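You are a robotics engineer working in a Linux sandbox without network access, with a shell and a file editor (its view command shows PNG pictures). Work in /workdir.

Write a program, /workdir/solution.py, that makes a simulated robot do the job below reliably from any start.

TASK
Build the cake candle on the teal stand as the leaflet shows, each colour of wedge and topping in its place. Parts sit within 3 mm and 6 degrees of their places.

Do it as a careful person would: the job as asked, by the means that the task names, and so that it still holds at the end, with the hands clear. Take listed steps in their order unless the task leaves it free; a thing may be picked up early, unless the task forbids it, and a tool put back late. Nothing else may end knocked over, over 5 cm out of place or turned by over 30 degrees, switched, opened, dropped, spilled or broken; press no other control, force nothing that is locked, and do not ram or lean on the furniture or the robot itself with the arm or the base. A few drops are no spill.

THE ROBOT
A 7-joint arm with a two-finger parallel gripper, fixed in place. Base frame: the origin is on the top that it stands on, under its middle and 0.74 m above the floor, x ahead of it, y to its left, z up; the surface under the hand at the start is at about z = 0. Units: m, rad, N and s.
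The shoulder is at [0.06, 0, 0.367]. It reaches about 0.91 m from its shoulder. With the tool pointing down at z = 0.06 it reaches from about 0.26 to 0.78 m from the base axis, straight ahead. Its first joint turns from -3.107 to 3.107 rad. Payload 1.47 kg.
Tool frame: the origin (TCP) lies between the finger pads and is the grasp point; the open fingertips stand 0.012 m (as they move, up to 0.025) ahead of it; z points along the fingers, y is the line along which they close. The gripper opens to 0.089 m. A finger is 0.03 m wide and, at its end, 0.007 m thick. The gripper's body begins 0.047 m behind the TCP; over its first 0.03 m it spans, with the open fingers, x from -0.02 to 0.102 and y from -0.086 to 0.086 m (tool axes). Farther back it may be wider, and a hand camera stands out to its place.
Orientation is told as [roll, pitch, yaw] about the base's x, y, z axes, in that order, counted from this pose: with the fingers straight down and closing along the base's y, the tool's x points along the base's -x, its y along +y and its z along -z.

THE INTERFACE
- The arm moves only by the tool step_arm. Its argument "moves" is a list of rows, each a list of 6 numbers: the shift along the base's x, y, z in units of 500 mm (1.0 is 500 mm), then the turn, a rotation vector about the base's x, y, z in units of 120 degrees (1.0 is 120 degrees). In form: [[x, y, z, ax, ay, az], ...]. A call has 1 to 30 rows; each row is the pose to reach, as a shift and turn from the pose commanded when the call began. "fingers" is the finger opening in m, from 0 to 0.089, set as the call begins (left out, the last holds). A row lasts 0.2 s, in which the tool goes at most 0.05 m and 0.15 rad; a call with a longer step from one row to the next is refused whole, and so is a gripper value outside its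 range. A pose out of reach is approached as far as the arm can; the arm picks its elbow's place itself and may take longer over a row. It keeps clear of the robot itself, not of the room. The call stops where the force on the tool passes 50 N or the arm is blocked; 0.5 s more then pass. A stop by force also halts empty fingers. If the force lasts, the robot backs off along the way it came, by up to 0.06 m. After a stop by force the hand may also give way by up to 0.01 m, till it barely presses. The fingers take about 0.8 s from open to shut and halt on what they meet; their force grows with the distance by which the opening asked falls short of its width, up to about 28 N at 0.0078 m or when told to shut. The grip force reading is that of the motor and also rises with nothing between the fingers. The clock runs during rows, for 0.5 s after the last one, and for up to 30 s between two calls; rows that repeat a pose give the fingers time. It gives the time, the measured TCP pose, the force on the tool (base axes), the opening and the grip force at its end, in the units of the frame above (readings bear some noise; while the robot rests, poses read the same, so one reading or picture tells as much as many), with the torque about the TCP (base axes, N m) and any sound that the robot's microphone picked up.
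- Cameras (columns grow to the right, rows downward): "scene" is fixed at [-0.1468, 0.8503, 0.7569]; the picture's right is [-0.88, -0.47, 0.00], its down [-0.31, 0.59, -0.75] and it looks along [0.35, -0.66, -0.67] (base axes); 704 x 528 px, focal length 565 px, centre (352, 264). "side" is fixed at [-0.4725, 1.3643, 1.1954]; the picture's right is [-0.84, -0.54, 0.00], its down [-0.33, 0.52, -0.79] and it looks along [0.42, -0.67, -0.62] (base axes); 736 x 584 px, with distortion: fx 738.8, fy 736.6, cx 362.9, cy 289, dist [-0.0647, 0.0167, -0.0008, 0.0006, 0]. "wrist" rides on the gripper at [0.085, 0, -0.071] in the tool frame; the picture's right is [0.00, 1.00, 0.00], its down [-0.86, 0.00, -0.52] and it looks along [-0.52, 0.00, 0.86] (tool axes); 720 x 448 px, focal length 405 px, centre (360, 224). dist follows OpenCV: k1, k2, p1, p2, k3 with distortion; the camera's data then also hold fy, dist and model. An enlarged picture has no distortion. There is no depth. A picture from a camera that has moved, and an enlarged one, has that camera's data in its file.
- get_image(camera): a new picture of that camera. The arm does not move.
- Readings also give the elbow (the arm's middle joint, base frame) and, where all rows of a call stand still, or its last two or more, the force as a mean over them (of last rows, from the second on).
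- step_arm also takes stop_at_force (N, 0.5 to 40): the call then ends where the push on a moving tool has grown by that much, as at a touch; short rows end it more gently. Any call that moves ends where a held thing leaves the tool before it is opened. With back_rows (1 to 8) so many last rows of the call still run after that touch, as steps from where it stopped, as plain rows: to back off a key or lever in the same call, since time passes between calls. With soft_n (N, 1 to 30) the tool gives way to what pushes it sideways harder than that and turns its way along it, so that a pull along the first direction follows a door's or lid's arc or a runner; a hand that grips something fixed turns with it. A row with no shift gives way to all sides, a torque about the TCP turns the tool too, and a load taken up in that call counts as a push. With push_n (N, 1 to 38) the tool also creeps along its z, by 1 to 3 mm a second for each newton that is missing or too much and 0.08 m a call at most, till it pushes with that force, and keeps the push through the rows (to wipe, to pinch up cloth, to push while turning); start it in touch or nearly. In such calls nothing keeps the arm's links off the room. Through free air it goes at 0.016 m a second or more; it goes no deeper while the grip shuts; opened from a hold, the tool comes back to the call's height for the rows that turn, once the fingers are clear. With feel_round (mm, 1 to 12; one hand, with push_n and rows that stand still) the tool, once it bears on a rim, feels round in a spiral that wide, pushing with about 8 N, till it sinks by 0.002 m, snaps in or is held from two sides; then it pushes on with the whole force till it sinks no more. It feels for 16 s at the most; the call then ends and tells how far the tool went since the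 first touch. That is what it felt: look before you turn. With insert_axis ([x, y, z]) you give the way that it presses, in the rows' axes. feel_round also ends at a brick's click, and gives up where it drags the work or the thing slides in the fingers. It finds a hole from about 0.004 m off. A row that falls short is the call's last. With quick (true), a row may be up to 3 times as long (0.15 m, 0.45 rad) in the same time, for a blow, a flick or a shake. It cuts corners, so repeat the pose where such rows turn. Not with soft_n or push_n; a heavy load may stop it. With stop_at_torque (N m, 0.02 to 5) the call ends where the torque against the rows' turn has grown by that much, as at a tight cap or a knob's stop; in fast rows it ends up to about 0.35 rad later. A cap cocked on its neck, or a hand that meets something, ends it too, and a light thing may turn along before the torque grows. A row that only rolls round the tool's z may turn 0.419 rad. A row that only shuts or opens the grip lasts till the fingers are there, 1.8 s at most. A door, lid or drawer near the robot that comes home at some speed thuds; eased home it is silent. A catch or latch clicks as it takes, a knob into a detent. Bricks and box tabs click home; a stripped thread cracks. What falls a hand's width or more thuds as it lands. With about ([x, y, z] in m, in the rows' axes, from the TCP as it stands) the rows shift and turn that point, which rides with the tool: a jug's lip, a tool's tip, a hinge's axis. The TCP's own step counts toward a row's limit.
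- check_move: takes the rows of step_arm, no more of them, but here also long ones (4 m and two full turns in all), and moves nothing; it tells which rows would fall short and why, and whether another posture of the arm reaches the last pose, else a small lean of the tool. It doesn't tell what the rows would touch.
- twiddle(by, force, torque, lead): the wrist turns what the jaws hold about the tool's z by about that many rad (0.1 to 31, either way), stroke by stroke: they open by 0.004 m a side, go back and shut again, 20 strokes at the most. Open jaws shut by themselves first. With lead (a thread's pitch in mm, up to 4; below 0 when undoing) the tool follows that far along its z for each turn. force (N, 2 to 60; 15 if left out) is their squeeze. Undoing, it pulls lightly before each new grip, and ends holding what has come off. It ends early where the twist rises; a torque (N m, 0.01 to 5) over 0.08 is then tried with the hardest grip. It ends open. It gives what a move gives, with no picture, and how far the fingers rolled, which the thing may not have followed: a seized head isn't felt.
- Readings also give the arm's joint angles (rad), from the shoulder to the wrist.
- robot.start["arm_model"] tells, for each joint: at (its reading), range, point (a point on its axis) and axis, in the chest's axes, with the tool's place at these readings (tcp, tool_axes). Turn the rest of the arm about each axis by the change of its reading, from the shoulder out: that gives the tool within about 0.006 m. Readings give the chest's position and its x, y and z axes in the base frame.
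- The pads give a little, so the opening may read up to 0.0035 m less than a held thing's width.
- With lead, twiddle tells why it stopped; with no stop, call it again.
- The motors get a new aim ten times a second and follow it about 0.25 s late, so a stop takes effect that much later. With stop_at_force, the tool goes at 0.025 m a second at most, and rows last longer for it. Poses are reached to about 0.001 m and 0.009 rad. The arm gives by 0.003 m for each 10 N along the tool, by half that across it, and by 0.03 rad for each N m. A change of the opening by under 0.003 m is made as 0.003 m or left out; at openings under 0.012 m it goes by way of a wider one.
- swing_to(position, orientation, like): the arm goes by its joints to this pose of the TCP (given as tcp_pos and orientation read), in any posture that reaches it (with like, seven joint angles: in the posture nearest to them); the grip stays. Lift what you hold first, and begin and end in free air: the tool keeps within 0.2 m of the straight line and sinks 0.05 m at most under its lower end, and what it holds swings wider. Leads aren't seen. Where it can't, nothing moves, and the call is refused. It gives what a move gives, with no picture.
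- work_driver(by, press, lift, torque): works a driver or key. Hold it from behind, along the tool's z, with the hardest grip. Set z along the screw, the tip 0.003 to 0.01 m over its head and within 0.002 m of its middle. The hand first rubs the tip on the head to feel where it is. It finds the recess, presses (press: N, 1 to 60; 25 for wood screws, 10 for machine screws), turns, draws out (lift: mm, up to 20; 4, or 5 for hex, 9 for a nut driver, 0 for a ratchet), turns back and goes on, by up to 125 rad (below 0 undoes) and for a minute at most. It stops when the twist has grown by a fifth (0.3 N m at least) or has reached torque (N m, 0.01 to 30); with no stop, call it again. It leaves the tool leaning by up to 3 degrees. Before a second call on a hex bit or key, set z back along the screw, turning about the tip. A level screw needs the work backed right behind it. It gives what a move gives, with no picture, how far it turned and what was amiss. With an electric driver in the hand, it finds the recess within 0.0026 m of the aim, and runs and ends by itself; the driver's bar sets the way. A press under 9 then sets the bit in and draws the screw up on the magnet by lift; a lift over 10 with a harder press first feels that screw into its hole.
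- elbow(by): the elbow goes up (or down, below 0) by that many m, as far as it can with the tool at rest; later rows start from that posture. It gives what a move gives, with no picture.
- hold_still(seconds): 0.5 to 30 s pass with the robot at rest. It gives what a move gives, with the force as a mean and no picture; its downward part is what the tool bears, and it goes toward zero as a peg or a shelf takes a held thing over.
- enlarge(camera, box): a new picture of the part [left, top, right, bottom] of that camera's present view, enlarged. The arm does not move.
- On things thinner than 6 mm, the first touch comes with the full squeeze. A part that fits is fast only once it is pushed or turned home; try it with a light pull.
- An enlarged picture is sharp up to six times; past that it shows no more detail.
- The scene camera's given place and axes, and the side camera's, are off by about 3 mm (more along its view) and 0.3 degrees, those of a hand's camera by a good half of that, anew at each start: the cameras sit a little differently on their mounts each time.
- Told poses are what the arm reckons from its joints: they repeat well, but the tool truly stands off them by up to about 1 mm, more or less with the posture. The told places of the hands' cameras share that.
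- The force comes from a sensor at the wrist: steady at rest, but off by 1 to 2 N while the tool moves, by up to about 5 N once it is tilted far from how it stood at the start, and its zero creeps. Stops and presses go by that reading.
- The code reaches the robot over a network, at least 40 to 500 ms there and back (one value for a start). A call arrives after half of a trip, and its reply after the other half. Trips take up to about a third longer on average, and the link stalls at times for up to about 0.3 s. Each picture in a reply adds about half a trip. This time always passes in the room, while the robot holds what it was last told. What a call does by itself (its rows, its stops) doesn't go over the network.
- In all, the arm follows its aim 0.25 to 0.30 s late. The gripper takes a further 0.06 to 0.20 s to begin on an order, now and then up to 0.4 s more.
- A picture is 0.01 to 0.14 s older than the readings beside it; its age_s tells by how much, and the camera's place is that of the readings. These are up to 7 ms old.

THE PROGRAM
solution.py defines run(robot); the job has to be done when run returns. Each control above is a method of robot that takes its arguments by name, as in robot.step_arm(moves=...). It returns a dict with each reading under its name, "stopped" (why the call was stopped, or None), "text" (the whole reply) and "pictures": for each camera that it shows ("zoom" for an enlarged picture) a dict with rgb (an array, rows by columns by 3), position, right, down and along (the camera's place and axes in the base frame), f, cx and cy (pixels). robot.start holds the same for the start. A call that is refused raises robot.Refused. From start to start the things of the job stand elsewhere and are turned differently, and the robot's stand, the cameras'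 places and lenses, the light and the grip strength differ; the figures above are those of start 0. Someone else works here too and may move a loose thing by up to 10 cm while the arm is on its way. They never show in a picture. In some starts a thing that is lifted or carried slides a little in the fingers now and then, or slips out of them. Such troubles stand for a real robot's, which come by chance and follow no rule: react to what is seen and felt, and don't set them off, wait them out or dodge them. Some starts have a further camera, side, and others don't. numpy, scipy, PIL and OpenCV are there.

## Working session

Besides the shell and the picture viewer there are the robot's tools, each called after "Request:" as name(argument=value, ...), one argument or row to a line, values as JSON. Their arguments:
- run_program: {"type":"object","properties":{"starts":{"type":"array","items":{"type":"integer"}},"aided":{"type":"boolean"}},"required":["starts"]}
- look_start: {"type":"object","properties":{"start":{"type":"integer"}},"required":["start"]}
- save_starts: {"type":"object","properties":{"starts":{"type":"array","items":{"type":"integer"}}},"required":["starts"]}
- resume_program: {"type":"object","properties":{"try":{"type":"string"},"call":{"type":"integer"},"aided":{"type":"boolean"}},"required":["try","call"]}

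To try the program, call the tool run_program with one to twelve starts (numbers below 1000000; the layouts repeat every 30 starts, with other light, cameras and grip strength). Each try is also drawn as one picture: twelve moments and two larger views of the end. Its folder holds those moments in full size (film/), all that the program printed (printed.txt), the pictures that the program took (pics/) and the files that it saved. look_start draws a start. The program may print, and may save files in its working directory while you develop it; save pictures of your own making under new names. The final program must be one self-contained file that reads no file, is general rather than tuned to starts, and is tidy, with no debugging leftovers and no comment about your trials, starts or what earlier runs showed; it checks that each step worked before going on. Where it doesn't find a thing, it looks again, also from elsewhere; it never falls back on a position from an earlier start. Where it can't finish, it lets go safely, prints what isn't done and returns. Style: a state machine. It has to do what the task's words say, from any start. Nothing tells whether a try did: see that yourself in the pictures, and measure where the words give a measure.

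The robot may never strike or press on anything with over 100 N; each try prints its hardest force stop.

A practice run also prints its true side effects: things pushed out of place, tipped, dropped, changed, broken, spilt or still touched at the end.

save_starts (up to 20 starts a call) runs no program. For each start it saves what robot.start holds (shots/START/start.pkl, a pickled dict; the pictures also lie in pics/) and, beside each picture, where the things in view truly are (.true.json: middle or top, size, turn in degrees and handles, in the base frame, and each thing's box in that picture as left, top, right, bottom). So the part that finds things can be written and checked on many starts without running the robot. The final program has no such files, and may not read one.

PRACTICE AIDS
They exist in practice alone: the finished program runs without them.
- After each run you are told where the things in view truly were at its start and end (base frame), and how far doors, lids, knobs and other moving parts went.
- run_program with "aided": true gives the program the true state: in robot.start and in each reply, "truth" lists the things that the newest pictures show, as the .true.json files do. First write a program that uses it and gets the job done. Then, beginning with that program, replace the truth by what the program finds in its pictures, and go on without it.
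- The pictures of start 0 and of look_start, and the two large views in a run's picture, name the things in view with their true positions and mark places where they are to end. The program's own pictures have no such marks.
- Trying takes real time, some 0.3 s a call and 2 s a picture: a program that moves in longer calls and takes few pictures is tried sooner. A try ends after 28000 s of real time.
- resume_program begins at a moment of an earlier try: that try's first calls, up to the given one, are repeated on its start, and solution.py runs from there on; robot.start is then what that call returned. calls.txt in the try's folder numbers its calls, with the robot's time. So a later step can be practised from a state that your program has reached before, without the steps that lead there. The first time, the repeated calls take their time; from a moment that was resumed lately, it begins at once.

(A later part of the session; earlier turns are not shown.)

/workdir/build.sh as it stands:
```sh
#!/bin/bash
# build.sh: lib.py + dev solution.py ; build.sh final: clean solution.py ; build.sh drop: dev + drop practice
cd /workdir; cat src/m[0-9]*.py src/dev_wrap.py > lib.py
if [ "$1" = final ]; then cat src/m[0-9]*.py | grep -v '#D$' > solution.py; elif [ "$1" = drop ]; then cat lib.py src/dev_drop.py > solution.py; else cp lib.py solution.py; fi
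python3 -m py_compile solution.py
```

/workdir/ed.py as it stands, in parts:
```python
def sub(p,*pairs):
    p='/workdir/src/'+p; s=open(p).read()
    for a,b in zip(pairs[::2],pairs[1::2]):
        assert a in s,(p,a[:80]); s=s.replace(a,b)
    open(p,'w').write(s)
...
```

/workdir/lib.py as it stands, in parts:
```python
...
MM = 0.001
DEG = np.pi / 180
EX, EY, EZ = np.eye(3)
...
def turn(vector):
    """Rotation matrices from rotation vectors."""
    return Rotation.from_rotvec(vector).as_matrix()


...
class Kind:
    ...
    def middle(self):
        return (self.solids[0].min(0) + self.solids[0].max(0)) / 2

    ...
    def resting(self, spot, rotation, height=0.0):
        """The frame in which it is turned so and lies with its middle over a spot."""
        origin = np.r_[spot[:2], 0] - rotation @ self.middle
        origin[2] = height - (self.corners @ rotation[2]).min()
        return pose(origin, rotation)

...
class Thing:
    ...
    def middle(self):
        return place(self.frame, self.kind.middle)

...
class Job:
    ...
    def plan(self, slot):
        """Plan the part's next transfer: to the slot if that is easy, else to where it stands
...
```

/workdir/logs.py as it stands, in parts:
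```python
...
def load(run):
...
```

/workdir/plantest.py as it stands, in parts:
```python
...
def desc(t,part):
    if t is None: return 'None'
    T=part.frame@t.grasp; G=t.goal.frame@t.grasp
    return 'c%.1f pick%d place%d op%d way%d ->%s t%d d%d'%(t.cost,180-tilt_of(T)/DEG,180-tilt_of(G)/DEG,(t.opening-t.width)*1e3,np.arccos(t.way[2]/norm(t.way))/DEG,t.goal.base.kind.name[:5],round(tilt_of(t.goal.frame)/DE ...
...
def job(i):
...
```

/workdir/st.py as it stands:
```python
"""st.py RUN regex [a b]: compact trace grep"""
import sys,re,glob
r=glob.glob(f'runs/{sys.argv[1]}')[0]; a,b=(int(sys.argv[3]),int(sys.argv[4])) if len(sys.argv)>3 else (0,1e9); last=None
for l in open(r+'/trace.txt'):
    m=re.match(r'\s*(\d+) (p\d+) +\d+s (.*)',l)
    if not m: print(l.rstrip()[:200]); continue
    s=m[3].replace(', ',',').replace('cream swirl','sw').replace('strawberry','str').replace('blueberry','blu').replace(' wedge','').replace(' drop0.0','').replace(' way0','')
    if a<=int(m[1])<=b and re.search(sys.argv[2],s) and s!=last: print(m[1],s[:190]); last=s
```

View /workdir/runs/024_start258/film.png

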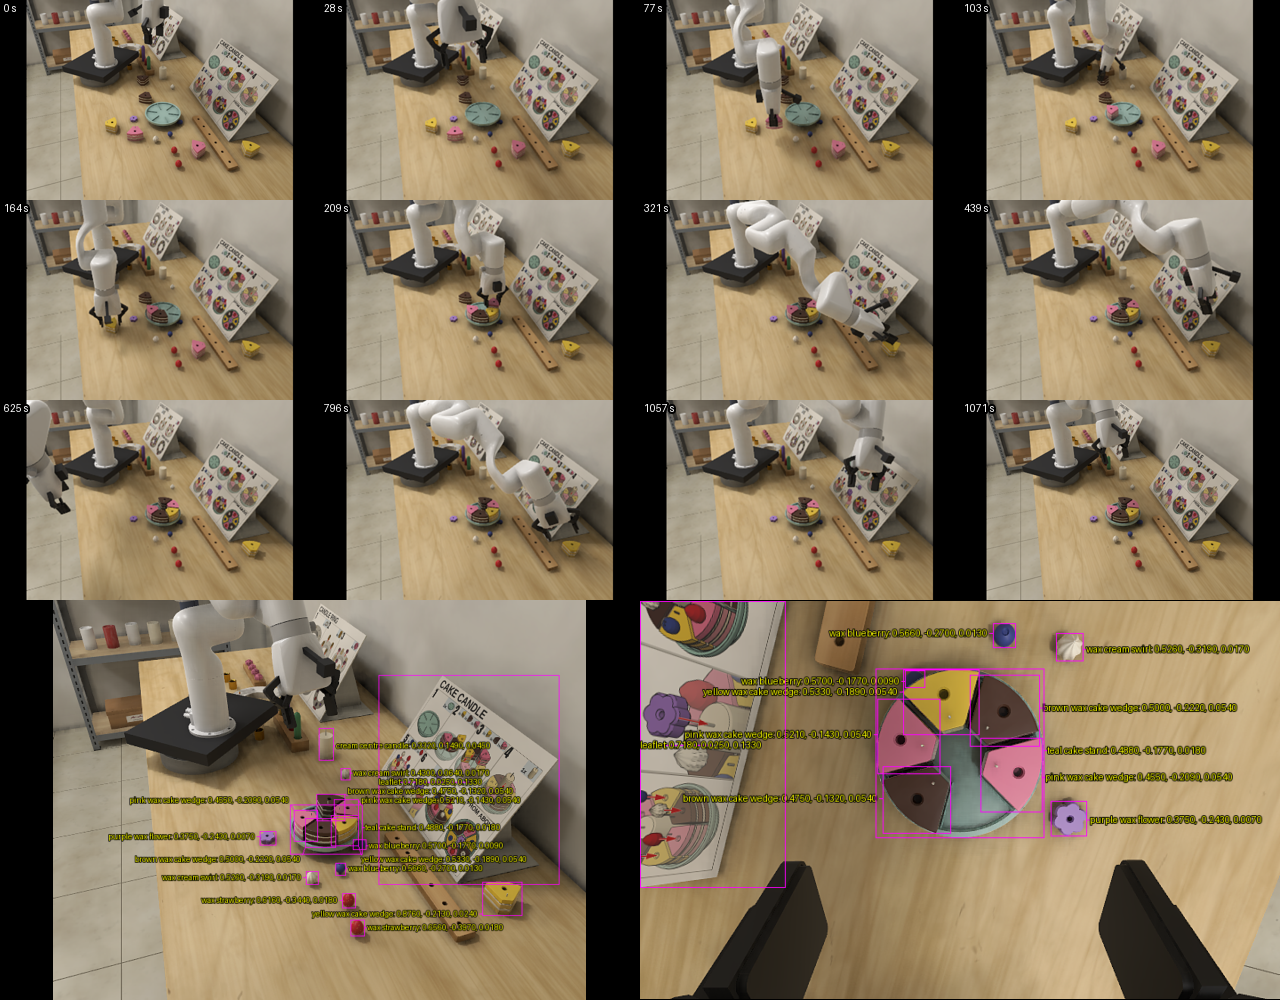

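```bash
cd /workdir && cat src/m5_plan.py; cat plantest.py
```

```text
# ---------------------------------------------------------------- keeping clear

MAST = np.array([-0.1, 0.17])
ROOMY = 15 * MM
TIGHTEST = 0.3 * MM
RAISED_POSTURE = np.array([0, -0.25, 0, 2.05, 0, 1.35, 0])

# Balls that fill one finger, from the middle of its tip's inner edge, and the hand's body,
# from the TCP: places in millimetres and a radius.  The body's have a margin built in.
FINGER_BALLS = (
    (np.vstack([grid(span(12, 4), [3.7], [-4.3, -8]),
                grid([-12, 12], [3.7], np.arange(-12, -37, -4))]), 3.7),
    (grid([-3, 3], [7.3], np.arange(-15, -40, -6)), 6.5))
BODY_BALLS = (
    (np.vstack([grid([4], [-30, -10, 10, 30], [-69]), [(92, 0, -82), (62, 0, -100)],
                grid([-36], [-12, 12], [-96])]), 25),
    (grid([0], [-17, 17], [-100, -125, -150]), 41),
    (grid([0], [0], [-175, -205, -235]), 55))


def hand_balls(openings):
    """Groups of balls that fill the hand at each opening, in the tool's frame."""
    openings = np.asarray(openings, float)[:, None, None]
    pad = openings / 2 * EY + fingertip(openings) * EZ
    knuckle = (42 * MM + 0.36 * openings) * EY - (38 * MM + 0.08 * openings) * EZ
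    heel = pad + 9 * MM * EY - 42 * MM * EZ
    links = np.concatenate([heel, (2 * heel + knuckle) / 3, (heel + 2 * knuckle) / 3, knuckle,
                            knuckle - 16 * MM * EZ, knuckle - 32 * MM * EZ], 1)
    one_side = [(pad + places * MM, radius * MM) for places, radius in FINGER_BALLS]
    groups = [(np.concatenate([places, places * (1, -1, 1)], 1), radius)
              for places, radius in one_side + [(links, 13 * MM)]]
    return groups + [(places * MM, radius * MM) for places, radius in BODY_BALLS]


class Obstacles:
    """How much room the hand, the arm and a carried part have among the things."""

    def __init__(self, kinematics, things, foreign, sides, floor, shunned):
        """The hand has to stay within the sides of a footprint and over a floor."""
        self.kinematics, self.things, self.shunned = kinematics, things, shunned
        self.sides, self.floor = sides, floor
        self.tree = KDTree(np.vstack([place(t.frame, t.kind.cloud) for t in things] + [foreign]),
                           balanced_tree=False, compact_nodes=False)

    def gaps(self, centres, radius):
        gaps = self.tree.query(centres, eps=0.02, distance_upper_bound=radius + ROOMY)[0] - radius
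        lowest = centres[..., 2].min(-1) - radius - self.floor
        return np.minimum.reduce([gaps.min(-1), lowest + np.clip(lowest - MM, -MM, 3 * MM),
                                  -outside(self.sides, centres).max(-1) - radius,
                                  np.full(len(centres), ROOMY)])

    def hand_room(self, tools, openings):
        return np.min([self.gaps(tools[:, None, :3, 3] + places @ np.swapaxes(
            tools[:, :3, :3], 1, 2), radius) for places, radius in hand_balls(
                np.broadcast_to(openings, len(tools)))], 0)

    def arm_room(self, joints):
        points = self.kinematics.forward(joints)[1]
        shares = np.linspace(0, 1, 7)[:, None]
        upper, forearm = (points[:, None, k] * (1 - shares) + points[:, None, k + 2] * shares
                          for k in (1, 3))
        return np.minimum(self.gaps(np.concatenate([forearm, points[:, None, 6]], 1), 70 * MM),
                          norm(upper[..., :2] - MAST).min(1) - 105 * MM)

    def visit(self, tools, ways, openings):
        """Room for going straight from the end of each way to its pose, at the narrow and
        the wide opening there; and the postures at the ways' ends."""
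        room = self.hand_room(tools, openings[0])
        for tool in self.shunned:
            room[(norm(tools[:, :3, 3] - tool[:3, 3]) < 20 * MM)
                 & (np.sum(tools[:, :3, :3] * tool[:3, :3], (1, 2)) > 2.9)] = -1
        joints = np.zeros((len(tools), 7))
        for share in (0, 0.1, 0.25, 0.45, 0.7, 1):
            fit = np.flatnonzero(room > TIGHTEST)
            if not len(fit):
                break
            poses = shifted(tools[fit], share * ways[fit])
            room[fit] = np.minimum(room[fit], self.hand_room(poses, openings[1][fit]))
            if share in (0, 1):
                joints[fit], good = self.kinematics.solve(poses, joints[fit] if share else None)
                room[fit] = np.where(good, np.minimum(room[fit], self.arm_room(joints[fit])), -1)
        return room, joints

    def posture_room(self, joints, opening, load):
        """The room in postures, with the points of a load in the tool's frame, if there is one."""
        tools = self.kinematics.forward(joints)[0]
        room = np.minimum(self.hand_room(tools, opening), self.arm_room(joints))
        return room if load is None else np.minimum(room, self.gaps(place(tools, load), 0))

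    def swing_is_clear(self, start, end, opening, load):
        """Whether the arm can go by its joints between two postures."""
        joints = np.linspace(start, end, int(np.abs(end - start).max() / 0.03) + 5)
        room = self.posture_room(joints, opening, load)
        places = self.kinematics.forward(joints)[0][:, :3, 3]
        needed = np.minimum(room[0] + 0.03 * norm(places - places[0]),
                            room[-1] + 0.03 * norm(places - places[-1])) - 3 * MM
        sinks = places[:, 2].min() < min(places[0, 2], places[-1, 2]) - 0.04
        return not sinks and np.all(room >= np.minimum(needed, 12 * MM))

    def retreats(self, joints, opening, load):
        """Ways, by postures, that take the hand farther and farther up and away from one."""
        tool = self.kinematics.forward(joints[None])[0][0]
        inward = unit(BASE_AXIS - tool[:3, 3] * (1, 1, 0))
        straight = pose(tool[:3, 3] + 0.1 * (EZ + inward), tipped(tool[:3, :3], np.pi))
        stops, good = self.kinematics.solve(np.array([
            shifted(tool, 0.05 * EZ), shifted(tool, 0.12 * EZ), shifted(tool, 0.08 * (EZ + inward)),
            straight]), [joints] * 4)
        firsts = [[]] + [[stop] for stop in stops[good]]
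        ways = list(firsts)
        for share in (0.3, 0.6, 1):
            for first in firsts[:1] + firsts[2:]:
                last = [joints, *first][-1]
                rise = (RAISED_POSTURE - last) * (0, 1, 1, 1, 1, 1, 0)
                ways.append([*first, last + share * rise])
        least = min(self.posture_room(joints[None], opening, load)[0], 12 * MM) - 2 * MM
        return [way for way in ways
                if not way or self.posture_room(np.array(way), opening, load).min() > least]

    def route(self, start, end, opening, load):
        """Postures by which the arm gets to a posture, rising no more than it must."""
        @functools.cache
        def clear(first, second):
            return self.swing_is_clear(np.array(first), np.array(second), opening, load)

        ways = itertools.product(*(enumerate(self.retreats(joints, opening, load))
                                   for joints in (start, end)))
        for (_, out), (_, back) in sorted(ways, key=lambda way: way[0][0] + way[1][0]):
            legs = list(itertools.pairwise([start, *out, *back[::-1], end]))
            if all(clear(tuple(a), tuple(b)) for a, b in legs):
                return [stop for a, b in legs for stop in np.linspace(
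                    a, b, int(np.max(np.abs(b - a) / (1.1, 1, 1, 1, 1.6, 1.6, 7))) + 2)[1:]]
        return None


def crowding(room):
    """The cost of working with so little room."""
    return np.where(room > TIGHTEST, (np.maximum(6 * MM - room, 0) / (3 * MM)) ** 2, np.inf)


def effort(joints, present):
    """The cost of a posture: far to go, leaning back, or near the ends of the wrist's range."""
    return (0.1 * norm(joints - present) + 20 * np.maximum(-joints[:, 1] - 0.55, 0)
            + 0.3 * np.maximum(np.abs(joints[:, 4]) - 1.2, 0)
            + 2 * np.maximum(np.abs(joints[:, 6]) - 2.6, 0))


# ---------------------------------------------------------------- planning a transfer

PICK_HOVER = 65 * MM
RELEASE_GAP = 9 * MM


@dataclass
class Goal:
    """Where a part may rest, in the frame of a base; from how high above it is brought there,
    at what cost, and how far it drops when it is let go."""
    base: Thing
    seat: np.ndarray
    hover: float
    cost: float = 0.0
    drop: float = 0.0

    @property
    def frame(self):
        return shifted(self.base.frame @ self.seat, self.drop * EZ)


@dataclass
class Transfer:
    """How to take a part: the tool's frame in the part's, and the way out from there."""
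    grasp: np.ndarray
    width: float
    opening: float
    way: np.ndarray
    goal: Goal
    cost: float


def level_axes(part):
    """Level directions through half a turn, in a part's frame."""
    return [heading(yaw_of(part.frame) + a) @ part.frame[:3, :3] for a in circle(24)[:12]]


def pinches(part):
    """Where two flat pads hold a part just as it lies: middle and axis in its frame, width
    and cost."""
    kind, up = part.kind, part.frame[2, :3]
    if kind.family == "wedge":
        found = [((0.25, 0, 30), EX, 48, 0), ((0.25, 0, 35.5), EX, 48, 0.7)]
        for side in (1, -1):
            found.append(((2.2, -8 * side, 28), heading(119.5 * side * DEG), 57.4, 1))
        if not part.upright:
            found = [((0.25, 0, 20), EX, 48, 0)] + [
                ((16.1, 0, 20 + off), EY, 65.8, 1 + abs(off) / 20) for off in span(14, 7)] + [
                ((5, 0, 20) + rise * up, EZ, 40, rise / 20) for rise in (0, 10, 20)]
    elif kind.family == "flower":
        found = [((0, 0, 7), heading(a), 35, 0) for a in circle(12)[:6]
                 if abs(heading(a) @ up) < 0.3]
    else:
        height, width = kind.waist or (60 if part.upright else 40, 42)
        axes = level_axes(part) if part.upright else [unit(np.cross(up, EZ))]
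        if kind.name == "blueberry" and not part.upright:
            axes = [turn(a * up) @ axes[0] for a in span(75 * DEG, 15 * DEG)]
        found = [((0, 0, height), axis, width, 2 * abs(axis[2])) for axis in axes]
    return [(np.array(middle) * MM, axis, width * MM, cost)
            for middle, axis, width, cost in found if abs(axis @ up) < 0.55]


def rough_pinches(part):
    """Like pinches, but anywhere that friction holds the part, which may turn a little."""
    points, up = part.kind.cloud, part.frame[2, :3]
    found = []
    for axis in level_axes(part):
        along = points @ axis
        sides = points[along > along.max() - 0.5 * MM], points[along < along.min() + 0.5 * MM]
        first, second = (side.mean(0) for side in sides)
        skew = np.arccos(min(unit(first - second) @ axis, 1))
        middle = (first + second) / 2
        middle += max(min((side @ up).max() for side in sides) - 10 * MM - middle @ up, 0) * up
        if skew < 22 * DEG and np.ptp(along) < 70 * MM:
            found.append((middle, axis, np.ptp(along), (skew / (12 * DEG)) ** 2))
    return found


def grasps(part, rough):
    """Ways to hold a part: tool frames in the part's frame, widths and costs."""
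    depths = {"wedge": ((10, 0), (4.5, 0.6)), "candle": ((10, 0),), "flower": ((4, 0),),
              "topping": ((7.5, 0), (6, 0.2), (4.5, 0.9))}[part.kind.family]
    leans = np.array([0, 10, 20, 32, 45, 60] + rough * [5, 15, 26, 38]) * DEG
    options = [(way * lean, across * MM, depth * MM,
                cost + (lean / (30 * DEG)) ** 2 + 0.6 * (across / 6) ** 2)
               for lean in leans for way in ((1, -1) if lean else (1,))
               for across in [0, -5, 5, -10, 10] + rough * [-11.5, 11.5] for depth, cost in depths]
    lean, across, depth, costs = np.array(options).T
    cloud, found = part.kind.cloud, []
    for (middle, line, width, cost), way in itertools.product(
            pinches(part) + (rough_pinches(part) if rough else []), (1, -1)):
        axis = way * line
        down = unit(np.cross(axis, np.cross(axis, part.frame[2, :3])))
        frames = np.tile(np.eye(4), (len(options), 1, 1))
        frames[:, :3, :3] = np.c_[np.cross(axis, down), axis, down] @ turn(lean[:, None] * EY)
        frames[:, :3, 3] = (middle - across[:, None] * frames[:, :3, 0]
                            - (fingertip(width) - depth)[:, None] * frames[:, :3, 2])
        corners = place(np.linalg.inv(frames), part.kind.corners)
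        on_pad = (np.abs(corners[..., 0]) < 16 * MM) & (corners[..., 2] < fingertip(width))
        fits = ~np.any(on_pad & (np.abs(corners[..., 1]) > width / 2 + MM)
                       | (corners[..., 2] < -42 * MM), 1)
        for side in (axis, -axis) if rough else ():
            contacts = place(np.linalg.inv(frames),
                             cloud[(cloud - middle) @ side > width / 2 - 0.8 * MM])
            fits &= np.any((np.abs(contacts[..., 0]) < 10.5 * MM)
                           & (contacts[..., 2] < fingertip(width) - 3 * MM), 1)
        for roll in (0, 9, -9) if rough and not part.kind.waist else (0,):
            rolled = twist(np.eye(4), middle, np.r_[abs(roll) * 0.6 * MM * down,
                                                    roll * DEG * np.cross(axis, down)])
            found.append((rolled @ frames[fits], np.full(fits.sum(), width),
                          costs[fits] + cost + abs(roll) / 4))
    return [np.concatenate(column) for column in zip(*found)] if found else [np.zeros(0)] * 3


def distinct(rows):
    """The first of each group of like rows, and each row's group."""
    _, firsts, groups = np.unique(np.round(rows, 4) + 0.0, axis=0, return_index=True,
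                                  return_inverse=True)
    return firsts, groups.ravel()


def pick_costs(obstacles, part, tools, widths, present, rough):
    """For tool poses on a part: the cost, opening and way out of the best visit."""
    count = len(tools)
    best = (np.full(count, np.inf), np.zeros(count), np.zeros((count, 3)))
    corners = place(part.frame, part.kind.corners)
    overhangs = [t for t in obstacles.things if t.kind.family in ("stand", "robot")
                 and KDTree(t.kind.cloud[::5, :2]).query(
                     place(np.linalg.inv(t.frame), part.middle)[:2])[0] < 0.08]
    exits = [(np.tile(EZ, (count, 1)), 0)]
    if part.level < 3 * MM:
        exits.append((-tools[:, :3, 2], 0.5))
        exits += [(unit(0.5 * EZ + way * np.cross(tools[:, :3, 1], EZ)), 1)
                  for way in (1, -1) if rough]
    for (directions, exit_cost), (gap, gap_cost) in itertools.product(exits, ((16, 0), (7, 1))):
        rows = np.flatnonzero(best[0] > exit_cost + gap_cost + 0.5)
        if not len(rows):
            continue
        ways, openings = PICK_HOVER * directions[rows], widths[rows] + gap * MM
        room, joints = obstacles.visit(tools[rows], ways, (widths[rows], openings))
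        costs = exit_cost + gap_cost + crowding(room) + effort(joints, present)
        firsts, groups = distinct(ways)
        swept = corners + np.multiply.outer(ways[firsts], (0.12, 0.2, 0.3, 0.45, 0.7, 1)
                                            ).swapaxes(1, 2)[:, :, None]
        caught = np.any([t.holds(swept).any((1, 2)) for t in overhangs]
                        + [np.zeros(len(firsts), bool)], 0)
        better = (costs < best[0][rows]) & ~caught[groups]
        for column, values in zip(best, (costs, openings, ways)):
            column[rows[better]] = values[better]
    return best


def set_down_costs(obstacles, tools, hovers, widths, known):
    """The cost of visiting tool poses at goals; `known` keeps the ones worked out so far."""
    keys = [row.tobytes() for row in np.round(
        np.c_[tools[:, :3].reshape(-1, 12), hovers, widths], 4) + 0.0]
    rows = np.array(list({key: k for k, key in enumerate(keys) if key not in known}.values()))
    if len(rows):
        room, joints = obstacles.visit(tools[rows], hovers[rows, None] * EZ,
                                       (widths[rows], widths[rows] + RELEASE_GAP))
        known.update(zip([keys[k] for k in rows], crowding(room) + effort(joints, joints)))
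    return np.array([known[key] for key in keys])


def lean_costs(frames, goals):
    """For each grasp and goal: the goal's cost and that of the tool's lean there."""
    ups = np.array([goal.frame[2, :3] for goal in goals])
    leans = np.arccos(np.clip(-frames[:, :3, 2] @ ups.T, -1, 1))
    return np.where(leans < 88 * DEG, (leans / (45 * DEG)) ** 2 + [g.cost for g in goals], np.inf)


def best_goal(obstacles, grasp, width, goals):
    """The cheapest goal for a part that is already held, or None."""
    costs = lean_costs(grasp[None], goals)[0] + set_down_costs(
        obstacles, np.array([goal.frame for goal in goals]) @ grasp,
        np.array([goal.hover for goal in goals]), np.full(len(goals), width), {})
    return goals[costs.argmin()] if np.isfinite(costs).any() else None


def plan_transfer(obstacles, part, goals, present, rough=False):
    """The cheapest way to take a part and set it down at one of the goals, or None."""
    frames, widths, costs = grasps(part, rough)
    if not len(frames) or not goals:
        return None
    goal_frames = np.array([goal.frame for goal in goals])
    hovers = np.array([goal.hover for goal in goals])
    floors = costs[:, None] + lean_costs(frames, goals)
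    order = np.argsort(floors.min(1), kind="stable")[:np.isfinite(floors.min(1)).sum()]
    best, least, known = None, np.inf, {}
    for batch, rows in enumerate(order[chunk] for chunk in chunks(len(order), 120)):
        if (1 if batch < 8 else 1.5) * floors[rows[0]].min() + 0.8 > least:
            break
        picks, *visits = pick_costs(obstacles, part, part.frame @ frames[rows], widths[rows],
                                    present, rough)
        sums = floors[rows] + picks[:, None]
        pairs = np.argsort(sums, None)[:min(np.isfinite(sums).sum(), 3000)]
        for chunk in chunks(len(pairs), 300):
            pick, goal = np.unravel_index(pairs[chunk], sums.shape)
            if sums[pick[0], goal[0]] + 0.3 > least:
                break
            totals = sums[pick, goal] + set_down_costs(
                obstacles, goal_frames[goal] @ frames[rows[pick]], hovers[goal],
                widths[rows[pick]], known)
            k = totals.argmin()
            if totals[k] < least:
                least = totals[k]
                best = Transfer(frames[rows[pick[k]]], widths[rows[pick[k]]],
                                *(column[pick[k]] for column in visits), goals[goal[k]], least)
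    return best


def camera_tools(targets, directions, distance, rolls=12):
    """Tool poses that show each target above the fingers, from each direction."""
    tools = []
    for target, direction in itertools.product(targets, directions):
        across = unit(np.cross(direction, EX + 0.01 * EY))
        camera = pose(target + distance * direction,
                      np.c_[across, np.cross(across, direction), -direction])
        tools += [camera @ pose(rotation=turn(roll * EZ) @ turn(-7 * DEG * EX))
                  for roll in circle(rolls)]
    return np.array(tools) @ np.linalg.inv(CAMERA)


def coverage(tools, points, things):
    """For each tool pose and point: how well its camera shows the point, from 0 to 1."""
    cameras = tools @ CAMERA
    right, down, depth = np.moveaxis(place(np.linalg.inv(cameras), points), -1, 0)
    firsts, groups = distinct(cameras[:, :3, 3])
    hidden = np.array([screened(eye, things, points) for eye in cameras[firsts, :3, 3]])
    inside = (np.abs(right) < 0.8 * depth) & (down > -0.5 * depth) & (down < 0.35 * depth)
    return (inside & ~hidden[groups]) / (1 + (np.hypot(depth, right) / 0.7) ** 6)


def leaning(lean, bearings):
    """Directions that lean so far from straight up."""
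    return [np.cos(lean) * EZ + np.sin(lean) * heading(b) for b in bearings]
from dev import *
from lib import _fmt
def world(i):
    P,S,R=true_things(i); L=layout(i).get('leaflet'); L=(L if L is not None else S.frame@pose((.02,.305,0)))@pose((0,-.0965,0))
    return P,S,R,Thing(LEAFLET,L)
def desc(t,part):
    if t is None: return 'None'
    T=part.frame@t.grasp; G=t.goal.frame@t.grasp
    return 'c%.1f pick%d place%d op%d way%d ->%s t%d d%d'%(t.cost,180-tilt_of(T)/DEG,180-tilt_of(G)/DEG,(t.opening-t.width)*1e3,np.arccos(t.way[2]/norm(t.way))/DEG,t.goal.base.kind.name[:5],round(tilt_of(t.goal.frame)/DEG),round(t.goal.drop*1e3))
class R0:
    class Refused(Exception): pass
def job(i):
    r=R0(); r.start=start(i); r.start.setdefault('stopped',None); j=Job(r); s=j.scene
    P,s.stand,s.rack,s.leaflet=world(i); s.parts=[Part(p.kind,p.frame) for p in P]
    import pickle; LY=pickle.load(open('tmp/lying.pkl','rb'))
    for k,p in enumerate(s.parts):
        if (i,k) in LY and not p.upright and tilt_of(LY[i,k])>.5: p.frame=p.kind.resting(place(LY[i,k],p.kind.middle),tipped(LY[i,k][:3,:3],tilt_of(p.frame)))
    if i==18: s.leaflet.frame=flat_pose(.648,-.037,0,-48*DEG)
    LF={24:(689,-116,-137)}
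    if i in LF: s.leaflet.frame=flat_pose(LF[i][0]*MM,LF[i][1]*MM,0,LF[i][2]*DEG)@pose((0,-.0965,0))
    c=s.clutter; loc=place(np.linalg.inv(s.stand.frame),c.cells); ok=(abs(loc[:,0])<.62)&(loc[:,1]>-.6)&(loc[:,1]<.39)
    c.bare=c.cells[ok]; c.sides=footprint(c.bare); j.arm.joints=RAISED_POSTURE.copy()
    return j
if __name__=='__main__':
  for i in map(int,sys.argv[1:]):
    j=job(i); s=j.scene; out=[]
    for n in range(40):
        s.settle(); slots=[x for x in s.slots if not x.done and x.tries<5 and s.base(x)]
        if not slots: break
        step=min(x.step for x in slots); pairs=[(x,p) for x in slots if x.step==step for p in s.loose(x.kind)]
        slot,p=min(pairs,key=lambda q:(q[1].tries//3,q[1].upright)); j.part=p; slot.tries+=1; p.tries+=1; t0=time.time(); j.plan(slot); t=j.transfer
        if t is None or t.cost>6 or not p.upright or time.time()-t0>3: out.append('%s t%d: %s %.0fs'%(p.kind.name[:5],round(tilt_of(p.frame)/DEG),desc(t,p),time.time()-t0))
        if t: p.frame=t.goal.base.frame@t.goal.seat
        else: p.tries+=3
    print(i,'ALL' if all(x.done for x in s.slots) else 'FAIL','\n   '.join(out),flush=True)
```

```bash
cd /workdir && for r in runs/*; do s=${r##*start}; if [ $((s%30)) = 18 ] && [ -f $r/trace.txt ]; then echo $r; python3 st.py ${r#runs/} 'plan <yellow \[8|grip [0-9.]+ 5' | head -4; fi; done; cat logs.py
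```

```text
runs/011_start78
64 plan <yellow [869,-219,24] t0 y88 ERR [-0.9,1.2,-0.5] t0 dy-0.0> 4 None None
121 plan <yellow [869,-219,24] t0 y88 ERR [-0.9,1.2,-0.5] t0 dy-0.0> 10 None None
runs/013_start108
138 plan <yellow [870,-220,24] t0 y88 ERR [0.1,-0.4,-0.5] t0 dy-0.3> 10 None <cost13.1 w48 op55 place47 goal [408,-384,0] t0>
143 plan <yellow [870,-219,24] t0 y87 ERR [-0.4,0.8,-0.5] t0 dy-0.5> 10 None <cost13.8 w48 op55 place47 goal [408,-384,0] t0>
155 plan <yellow [870,-211,24] t0 y87 ERR [-0.7,0.5,-0.5] t0 dy-0.7> 10 None None
runs/014_start138
122 plan <yellow [869,-221,24] t0 y87 ERR [-0.7,-0.7,-0.5] t0 dy-0.7> 10 None <cost14.2 w56 op63 place60 goal [324,-372,0] t0>
132 grip 47.20 55.77 [-0.44,-0.41,0.41]
134 plan <yellow [870,-220,24] t0 y88 ERR [-0.4,-0.1,-0.5] t0 dy-0.3> 10 None <cost13.7 w56 op63 place60 goal [324,-372,0] t0>
137 plan <yellow [879,-212,24] t0 y109 ERR [-0.1,0.2,-0.5] t0 dy-0.4> 10 None None
runs/015_start168
151 plan <yellow [870,-218,24] t0 y88 ERR [-0.1,1.6,-0.5] t0 dy0.1> 10 None <cost8.9 w56 op72 place46 goal [408,-384,0] t0>
160 grip 48.00 55.77 [0.17,0.05,0.91]
162 plan <yellow [870,-220,24] t0 y88 ERR [-0.3,0.2,-0.5] t0 dy0.1> 10 None <cost7.9 w56 op72 place46 goal [408,-384,0] t0>
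165 plan <yellow [877,-215,24] t0 y104 ERR [0.2,0.2,-0.5] t0 dy0.1> 10 None None
runs/016_start168
133 plan <yellow [870,-219,24] t0 y88 ERR [0.1,1.3,-0.5] t0 dy-0.2> 10 None <cost9.1 w56 op72 place46 goal [408,-384,0] t0>
142 grip 47.60 55.77 [-0.12,-0.34,0.51]
runs/023_start228
145 plan <yellow [872,-221,24] t0 y88 ERR [1.5,-0.9,-0.5] t0 dy-0.1> 10 None <cost15.0 w56 op63 place60 goal [408,-384,0] t0>
154 grip 58.00 55.77 [0.15,-0.33,1.71]
runs/024_start258
58 plan <yellow [868,-219,24] t0 y88 ERR [-1.7,0.9,-0.5] t0 dy-0.3> 4 None None
116 plan <yellow [870,-220,24] t0 y88 ERR [0.1,-0.0,-0.5] t0 dy-0.0> 10 None <cost15.2 w56 op63 place60 goal [324,-372,0] t0>
126 grip 47.60 55.77 [-0.99,0.43,-0.89]
128 plan <yellow [870,-220,24] t0 y88 ERR [-0.3,-0.2,-0.5] t0 dy0.2> 10 None <cost14.1 w56 op63 place60 goal [324,-372,0] t0>
from dev import *
from lib import _name,_TRUE
from scipy.spatial.transform import Rotation
def load(run):
    log=pickle.load(open(f'runs/{run}/log.pkl','rb')); out=[]; last=log[0][2]
    for n,(name,kw,r) in enumerate(log[1:],1):
        if isinstance(r,str): continue
        if 'tcp_pos' in r: last=r
        for k,p in (r.get('pictures') or {}).items():
            tool=pose(last['tcp_pos'],Rotation.from_euler('xyz',last['orientation']).as_matrix()@TOOL_DOWN)
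            out.append(dict(n=n,cam=k,raw=p,tool=tool,opening=last['opening'],truth=r.get('truth') or [],grip=last['grasp_force']))
    return out
def pic(d): return {**d['raw'],'rgb':cv2.imdecode(d['raw']['rgb'],1)}
def view(d,mount=np.eye(4)): return View(pic(d),mount,d['tool'],d['opening'])
def mount_of(P): return calibrate([view(d) for d in P[:8]])
def tthings(d):
    out=[]
    for t in d['truth']:
        n=_name(t)
        if n is None: continue
        kind={'stand':STAND,'rack':RACK,'leaflet':LEAFLET}.get(n) or KINDS[n]
        f=flat_pose(*t['centre'],t['yaw']*DEG)@pose(-(kind.corners.min(0)+kind.corners.max(0))/2)
        if t['tilt']<3:
            lv=np.array([0,.03,.0611,.1]); k=np.argmin(abs(lv-f[2,3]))
            if abs(lv[k]-f[2,3])<.0015: f[2,3]=lv[k]
        th=Thing(kind,f); th.tilt=t['tilt']; out.append(th)
    return out
```

```bash
cd /workdir && python3 - <<'E'
import pickle,numpy as np
for run,a,b in (('024_start258',119,131),('016_start168',139,146)):
    L=pickle.load(open(f'runs/{run}/log.pkl','rb'))
    for n in range(a,b):
        name,kw,r=L[n]
        if isinstance(r,str): print(n,name,r); continue
        print(n,name,{k:(v if k!='moves' else len(v)) for k,v in kw.items() if k not in('like','position','orientation')},r.get('tcp_pos'),r.get('orientation'),r.get('opening'),r.get('grasp_force'),r.get('wrist_force'),r.get('joint angles'),r.get('stopped'))
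print(L[0][2]['arm_model'])
E
python3 st.py 024_start258 'found|survey|rack' 0 30 | tail -20
```

```text
119 swing_to {} [0.7744, -0.1809, 0.3228] [0.429, 0.727, -1.939] 0.0629 0.1 [-0.3, 0.1, -0.2] [-0.497, 0.672, 0.143, 1.349, 0.848, 0.824, -1.946] None
120 swing_to {} [0.8481, -0.2271, 0.2237] [0.299, 1.024, -2.391] 0.0629 0.0 [-1.0, -0.3, -0.4] [-0.496, 1.072, 0.192, 1.035, 1.194, 0.613, -1.929] None
121 swing_to {} [0.8487, -0.2274, 0.1044] [0.304, 1.026, -2.389] 0.0629 0.0 [-0.5, -0.7, 0.8] [-0.499, 1.36, 0.253, 0.838, 1.222, 0.574, -2.068] None
122 get_image {'camera': 'wrist'} None None None None None None None
123 step_arm {'moves': 1} [0.8478, -0.227, 0.1024] [0.3, 1.024, -2.391] 0.0629 0.0 [-0.6, -0.4, 0.1] [-0.499, 1.36, 0.253, 0.841, 1.223, 0.572, -2.072] None
124 step_arm {'moves': 14, 'stop_at_force': 5.0} [0.8477, -0.2273, 0.0502] [0.302, 1.024, -2.391] 0.0629 0.0 [-0.5, -0.2, 0.0] [-0.473, 1.557, 0.25, 0.623, 1.189, 0.597, -2.049] None
125 step_arm {'moves': 11, 'stop_at_force': 5.0} [0.8475, -0.2269, 0.0369] [0.321, 1.028, -2.374] 0.0629 0.0 [-0.4, -0.4, -0.2] [-0.463, 1.625, 0.253, 0.541, 1.18, 0.604, -2.047] None
126 step_arm {'moves': 3, 'fingers': 0.0} [0.8466, -0.2268, 0.0366] [0.302, 1.03, -2.384] 0.0476 20.4 [-0.3, 0.3, 0.9] [-0.463, 1.63, 0.248, 0.529, 1.169, 0.62, -2.026] stopped in row 3: the held thing left the tool; the commanded pose is now the measured one
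127 step_arm {'moves': 3, 'fingers': 0.06276913664997687} [0.8467, -0.2269, 0.0367] [0.302, 1.03, -2.384] 0.0629 0.0 [-0.4, -0.1, -0.1] [-0.463, 1.632, 0.246, 0.525, 1.168, 0.62, -2.025] None
128 step_arm {'moves': 4} [0.8459, -0.2275, 0.1013] [0.3, 1.03, -2.386] 0.0629 0.0 [-0.8, -0.1, -0.6] [-0.513, 1.36, 0.276, 0.848, 1.21, 0.572, -2.08] None
129 step_arm {'moves': 3, 'fingers': 0.06276913664997688} [0.8463, -0.2273, 0.1017] [0.302, 1.029, -2.384] 0.0629 0.0 [-0.6, 0.2, -0.3] [-0.513, 1.361, 0.274, 0.846, 1.208, 0.574, -2.08] None
130 swing_to {} [0.8473, -0.2275, 0.1024] [0.302, 1.029, -2.384] 0.0629 0.1 [-1.1, -0.1, -0.4] [-0.482, 1.36, 0.201, 0.833, 1.278, 0.604, -2.082] None
139 step_arm {'moves': 1} [0.8477, -0.2267, 0.102] [0.221, 0.777, -2.499] 0.0722 0.1 [0.3, 0.0, 0.2] [-0.414, 1.33, 0.148, 0.827, 0.829, 0.513, -1.613] None
140 step_arm {'moves': 14, 'stop_at_force': 5.0} [0.8484, -0.226, 0.049] [0.221, 0.775, -2.499] 0.0718 0.0 [0.3, -0.1, -0.1] [-0.4, 1.524, 0.159, 0.618, 0.798, 0.527, -1.6] None
141 step_arm {'moves': 11, 'stop_at_force': 5.0} [0.8483, -0.2271, 0.036] [0.22, 0.773, -2.491] 0.0718 0.0 [0.2, 0.3, 0.2] [-0.393, 1.63, 0.148, 0.463, 0.757, 0.579, -1.555] None
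142 step_arm {'moves': 3, 'fingers': 0.0} [0.8482, -0.2268, 0.0373] [0.216, 0.771, -2.496] 0.0476 24.0 [0.6, 0.1, 2.2] [-0.393, 1.618, 0.145, 0.478, 0.759, 0.576, -1.553] None
143 step_arm {'moves': 4} [0.8479, -0.2269, 0.1007] [0.218, 0.768, -2.496] 0.0476 24.8 [0.4, 0.1, -1.0] [-0.415, 1.34, 0.152, 0.808, 0.799, 0.525, -1.593] None
144 swing_to {} [0.4306, -0.3891, 0.2172] [0.215, 0.775, 0.12] 0.0464 21.6 [0.3, -0.1, -0.7] [-0.6, 1.051, -0.096, 0.831, -0.291, 1.97, 2.416] None
145 swing_to {} [0.4315, -0.3891, 0.0976] [0.217, 0.77, 0.122] 0.0464 21.4 [1.0, -0.2, -0.4] [-0.604, 1.225, -0.105, 0.853, -0.25, 1.778, 2.471] None
{'at': [-0.89134, -0.45553, 0.24243, 2.57366, 0.12514, 1.01526, 2.4021], 'range': [[-3.05433, 3.05433], [-2.02458, 2.05949], [-3.05433, 3.05433], [-0.05236, 3.15905], [-3.05433, 3.05433], [-1.65806, 3.10669], [-3.05433, 3.05433]], 'point': [[0.06, 0.0, 0.0], [0.06, 0.0, 0.0], [-0.021, 0.1003, 0.2632], [0.0176, 0.0726, 0.2856], [0.2692, -0.1436, 0.1703], [0.2692, -0.1436, 0.1703], [0.3254, -0.1947, 0.0733]], 'axis': [[0.0, 0.0, 1.0], [0.778, 0.6283, 0.0], [-0.2764, 0.3422, 0.8981], [0.6197, 0.7777, -0.1056], [0.6281, -0.5721, -0.5274], [0.6736, 0.7391, 0.0005], [0.0003, 0.0004, -1.0]], 'slides': [False, False, False, False, False, False, False], 'tcp': [0.3254, -0.1947, -0.0765], 'tool_axes': [[-1.0, -0.0003, -0.0003], [-0.0003, 1.0, 0.0004], [0.0003, 0.0004, -1.0]]}
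11 survey [0.57,-0.33,0.49] <stand [489,-176,18] t0 y-0 ERR [0.6,0.8,0.0] t0 dy44.7> <leaflet [717,26,132] t0 y-47>
13 survey [0.54,0.12,0.49] <stand [489,-176,18] t0 y-0> <leaflet [717,26,132] t0 y-47 ERR [-1.0,1.2,-0.5] t0 dy0.7>
15 survey [0.6,-0.48,0.52] <stand [489,-176,18] t0 y-0> <leaflet [717,26,132] t0 y-47>
17 survey [0.33,-0.39,0.49] <stand [489,-176,18] t0 y-0> <leaflet [716,26,132] t0 y-47>
20 survey [0.48,0.12,0.52] <stand [489,-176,18] t0 y-0> <leaflet [717,26,132] t0 y-47 ERR [-1.3,0.8,-0.5] t0 dy0.6>
20 found <pink [437,-333,24] t0 y-61 ERR [-1.6,-0.3,-0.5] t0 dy-0.3>
20 found <pink [695,-300,24] t0 y-142 ERR [-2.2,0.3,-0.5] t0 dy1.6>
20 found <brown [257,47,24] t0 y116 ERR [-0.3,-0.7,-0.5] t0 dy0.0>
20 found <brown [353,-90,24] t0 y-75 ERR [-1.4,-0.4,-0.5] t0 dy0.8>
20 found <yellow [868,-219,24] t0 y88 ERR [-1.7,0.9,-0.5] t0 dy-0.3>
20 found <yellow [322,-336,24] t0 y36 ERR [-0.8,0.6,-0.5] t0 dy-0.1>
20 found <candle [331,149,45] t0 y0 ERR [-1.2,-0.2,0.0] t0>
20 found <str [655,-396,18] t0 y-0 ERR [-1.2,0.9,-0.5] t0>
20 found <str [615,-344,18] t0 y0 ERR [-0.5,0.2,-0.5] t0>
20 found <blu [564,-270,14] t0 y0 ERR [-1.6,0.0,0.7] t0>
20 found <blu [568,-172,10] t82 y-18 ERR [-1.6,5.2,0.6] t82>
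20 found <sw [524,-319,16] t0 y-1 ERR [-1.7,-0.4,-0.5] t0>
20 found <sw [429,65,16] t0 y0 ERR [-1.1,1.1,-0.5] t0>
20 found <flower [374,-243,6] t0 y18 ERR [-0.8,0.1,-0.5] t0 dy1.1>
22 rack <rack [728,-219,9] t0 y135 ERR [0.1,0.2,0.0] t0 dy0.3>
```

```bash
cd /workdir && cat > tmp/far.py <<'E'
import sys; sys.path.insert(0,'/workdir')
from plantest import *
j=job(18); s=j.scene
p=max(s.parts,key=lambda p:p.middle[0]); s.parts=[q for q in s.parts if q is p or q.kind.family!='wedge']
slot=next(x for x in s.slots if x.kind is p.kind); j.part=p
cases=[(870,-220,88),(876,-213,109),(879,-212,109),(877,-215,104),(870,-211,87)]+[(870,-220,a) for a in range(0,360,30)]
for x,y,a in cases[int(sys.argv[1])::2]:
    p.frame=p.kind.resting(np.array([x,y,0])*MM,turn(a*DEG*EZ)); t0=time.time(); j.plan(slot); t=j.transfer
    print(x,y,a,desc(t,p),t and round(t.width*1e3),'%.0fs'%(time.time()-t0),flush=True)
E
(python3 tmp/far.py 0 > tmp/f0.txt & python3 tmp/far.py 1 > tmp/f1.txt; wait); cat tmp/f0.txt tmp/f1.txt
python3 - <<'E'
from ed import *
sub('m5_plan.py','''    depths = {"wedge": ((10, 0), (4.5, 0.6)), "candle": ((10, 0),), "flower": ((4, 0),),
              "topping": ((7.5, 0), (6, 0.2), (4.5, 0.9))}[part.kind.family]
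''','''    depths = {"wedge": [(10, 0), (4.5, 0.6)] + rough * [(-1, 1.5), (-6, 3)],
              "topping": [(7.5, 0), (6, 0.2), (4.5, 0.9)],
              "candle": [(10, 0)], "flower": [(4, 0)]}[part.kind.family]
''')
E
./build.sh; echo; (python3 tmp/far.py 0 > tmp/f0.txt & python3 tmp/far.py 1 > tmp/f1.txt; wait); cat tmp/f0.txt tmp/f1.txt
```

```text
870 -220 88 c14.2 pick60 place60 op7 way0 ->robot t0 d0 56 32s
879 -212 109 None None 24s
870 -211 87 None None 34s
870 -220 30 None None 25s
870 -220 90 c16.9 pick60 place60 op6 way0 ->robot t0 d0 51 26s
870 -220 150 None None 29s
870 -220 210 None None 31s
870 -220 270 None None 28s
870 -220 330 c11.6 pick60 place60 op7 way0 ->robot t0 d0 58 27s
876 -213 109 None None 32s
877 -215 104 None None 26s
870 -220 0 None None 31s
870 -220 60 c12.8 pick38 place38 op6 way0 ->robot t0 d0 48 27s
870 -220 120 None None 36s
870 -220 180 c10.4 pick38 place38 op16 way0 ->robot t0 d0 57 26s
870 -220 240 c12.8 pick38 place38 op6 way0 ->robot t0 d0 48 31s
870 -220 300 c11.2 pick38 place38 op15 way0 ->robot t0 d0 57 26s
Still running in the background as job /tmp/bash_jobs.1000/18b3bc586cf6 (pid 11361).
```

```bash
cd /workdir && cat tmp/f0.txt tmp/f1.txt
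```

```text
870 -220 88 c14.2 pick60 place60 op7 way0 ->robot t0 d0 56 64s
879 -212 109 None None 49s
870 -211 87 None None 60s
870 -220 30 None None 57s
870 -220 90 c16.9 pick60 place60 op6 way0 ->robot t0 d0 51 45s
870 -220 150 None None 50s
870 -220 210 c7.7 pick45 place45 op16 way0 ->robot t0 d0 66 30s
870 -220 270 None None 35s
870 -220 330 c7.9 pick37 place37 op7 way0 ->robot t0 d0 58 13s
876 -213 109 c17.2 pick60 place60 op16 way0 ->robot t0 d0 48 45s
877 -215 104 c16.9 pick60 place60 op6 way0 ->robot t0 d0 48 41s
870 -220 0 None None 61s
870 -220 60 c11.2 pick45 place45 op7 way0 ->robot t0 d0 58 49s
870 -220 120 c9.6 pick45 place45 op16 way0 ->robot t0 d0 48 52s
870 -220 180 c11.0 pick33 place33 op7 way0 ->robot t0 d0 57 35s
870 -220 240 c12.8 pick38 place38 op6 way0 ->robot t0 d0 48 40s
870 -220 300 c10.6 pick33 place33 op7 way0 ->robot t0 d0 57 27s
```

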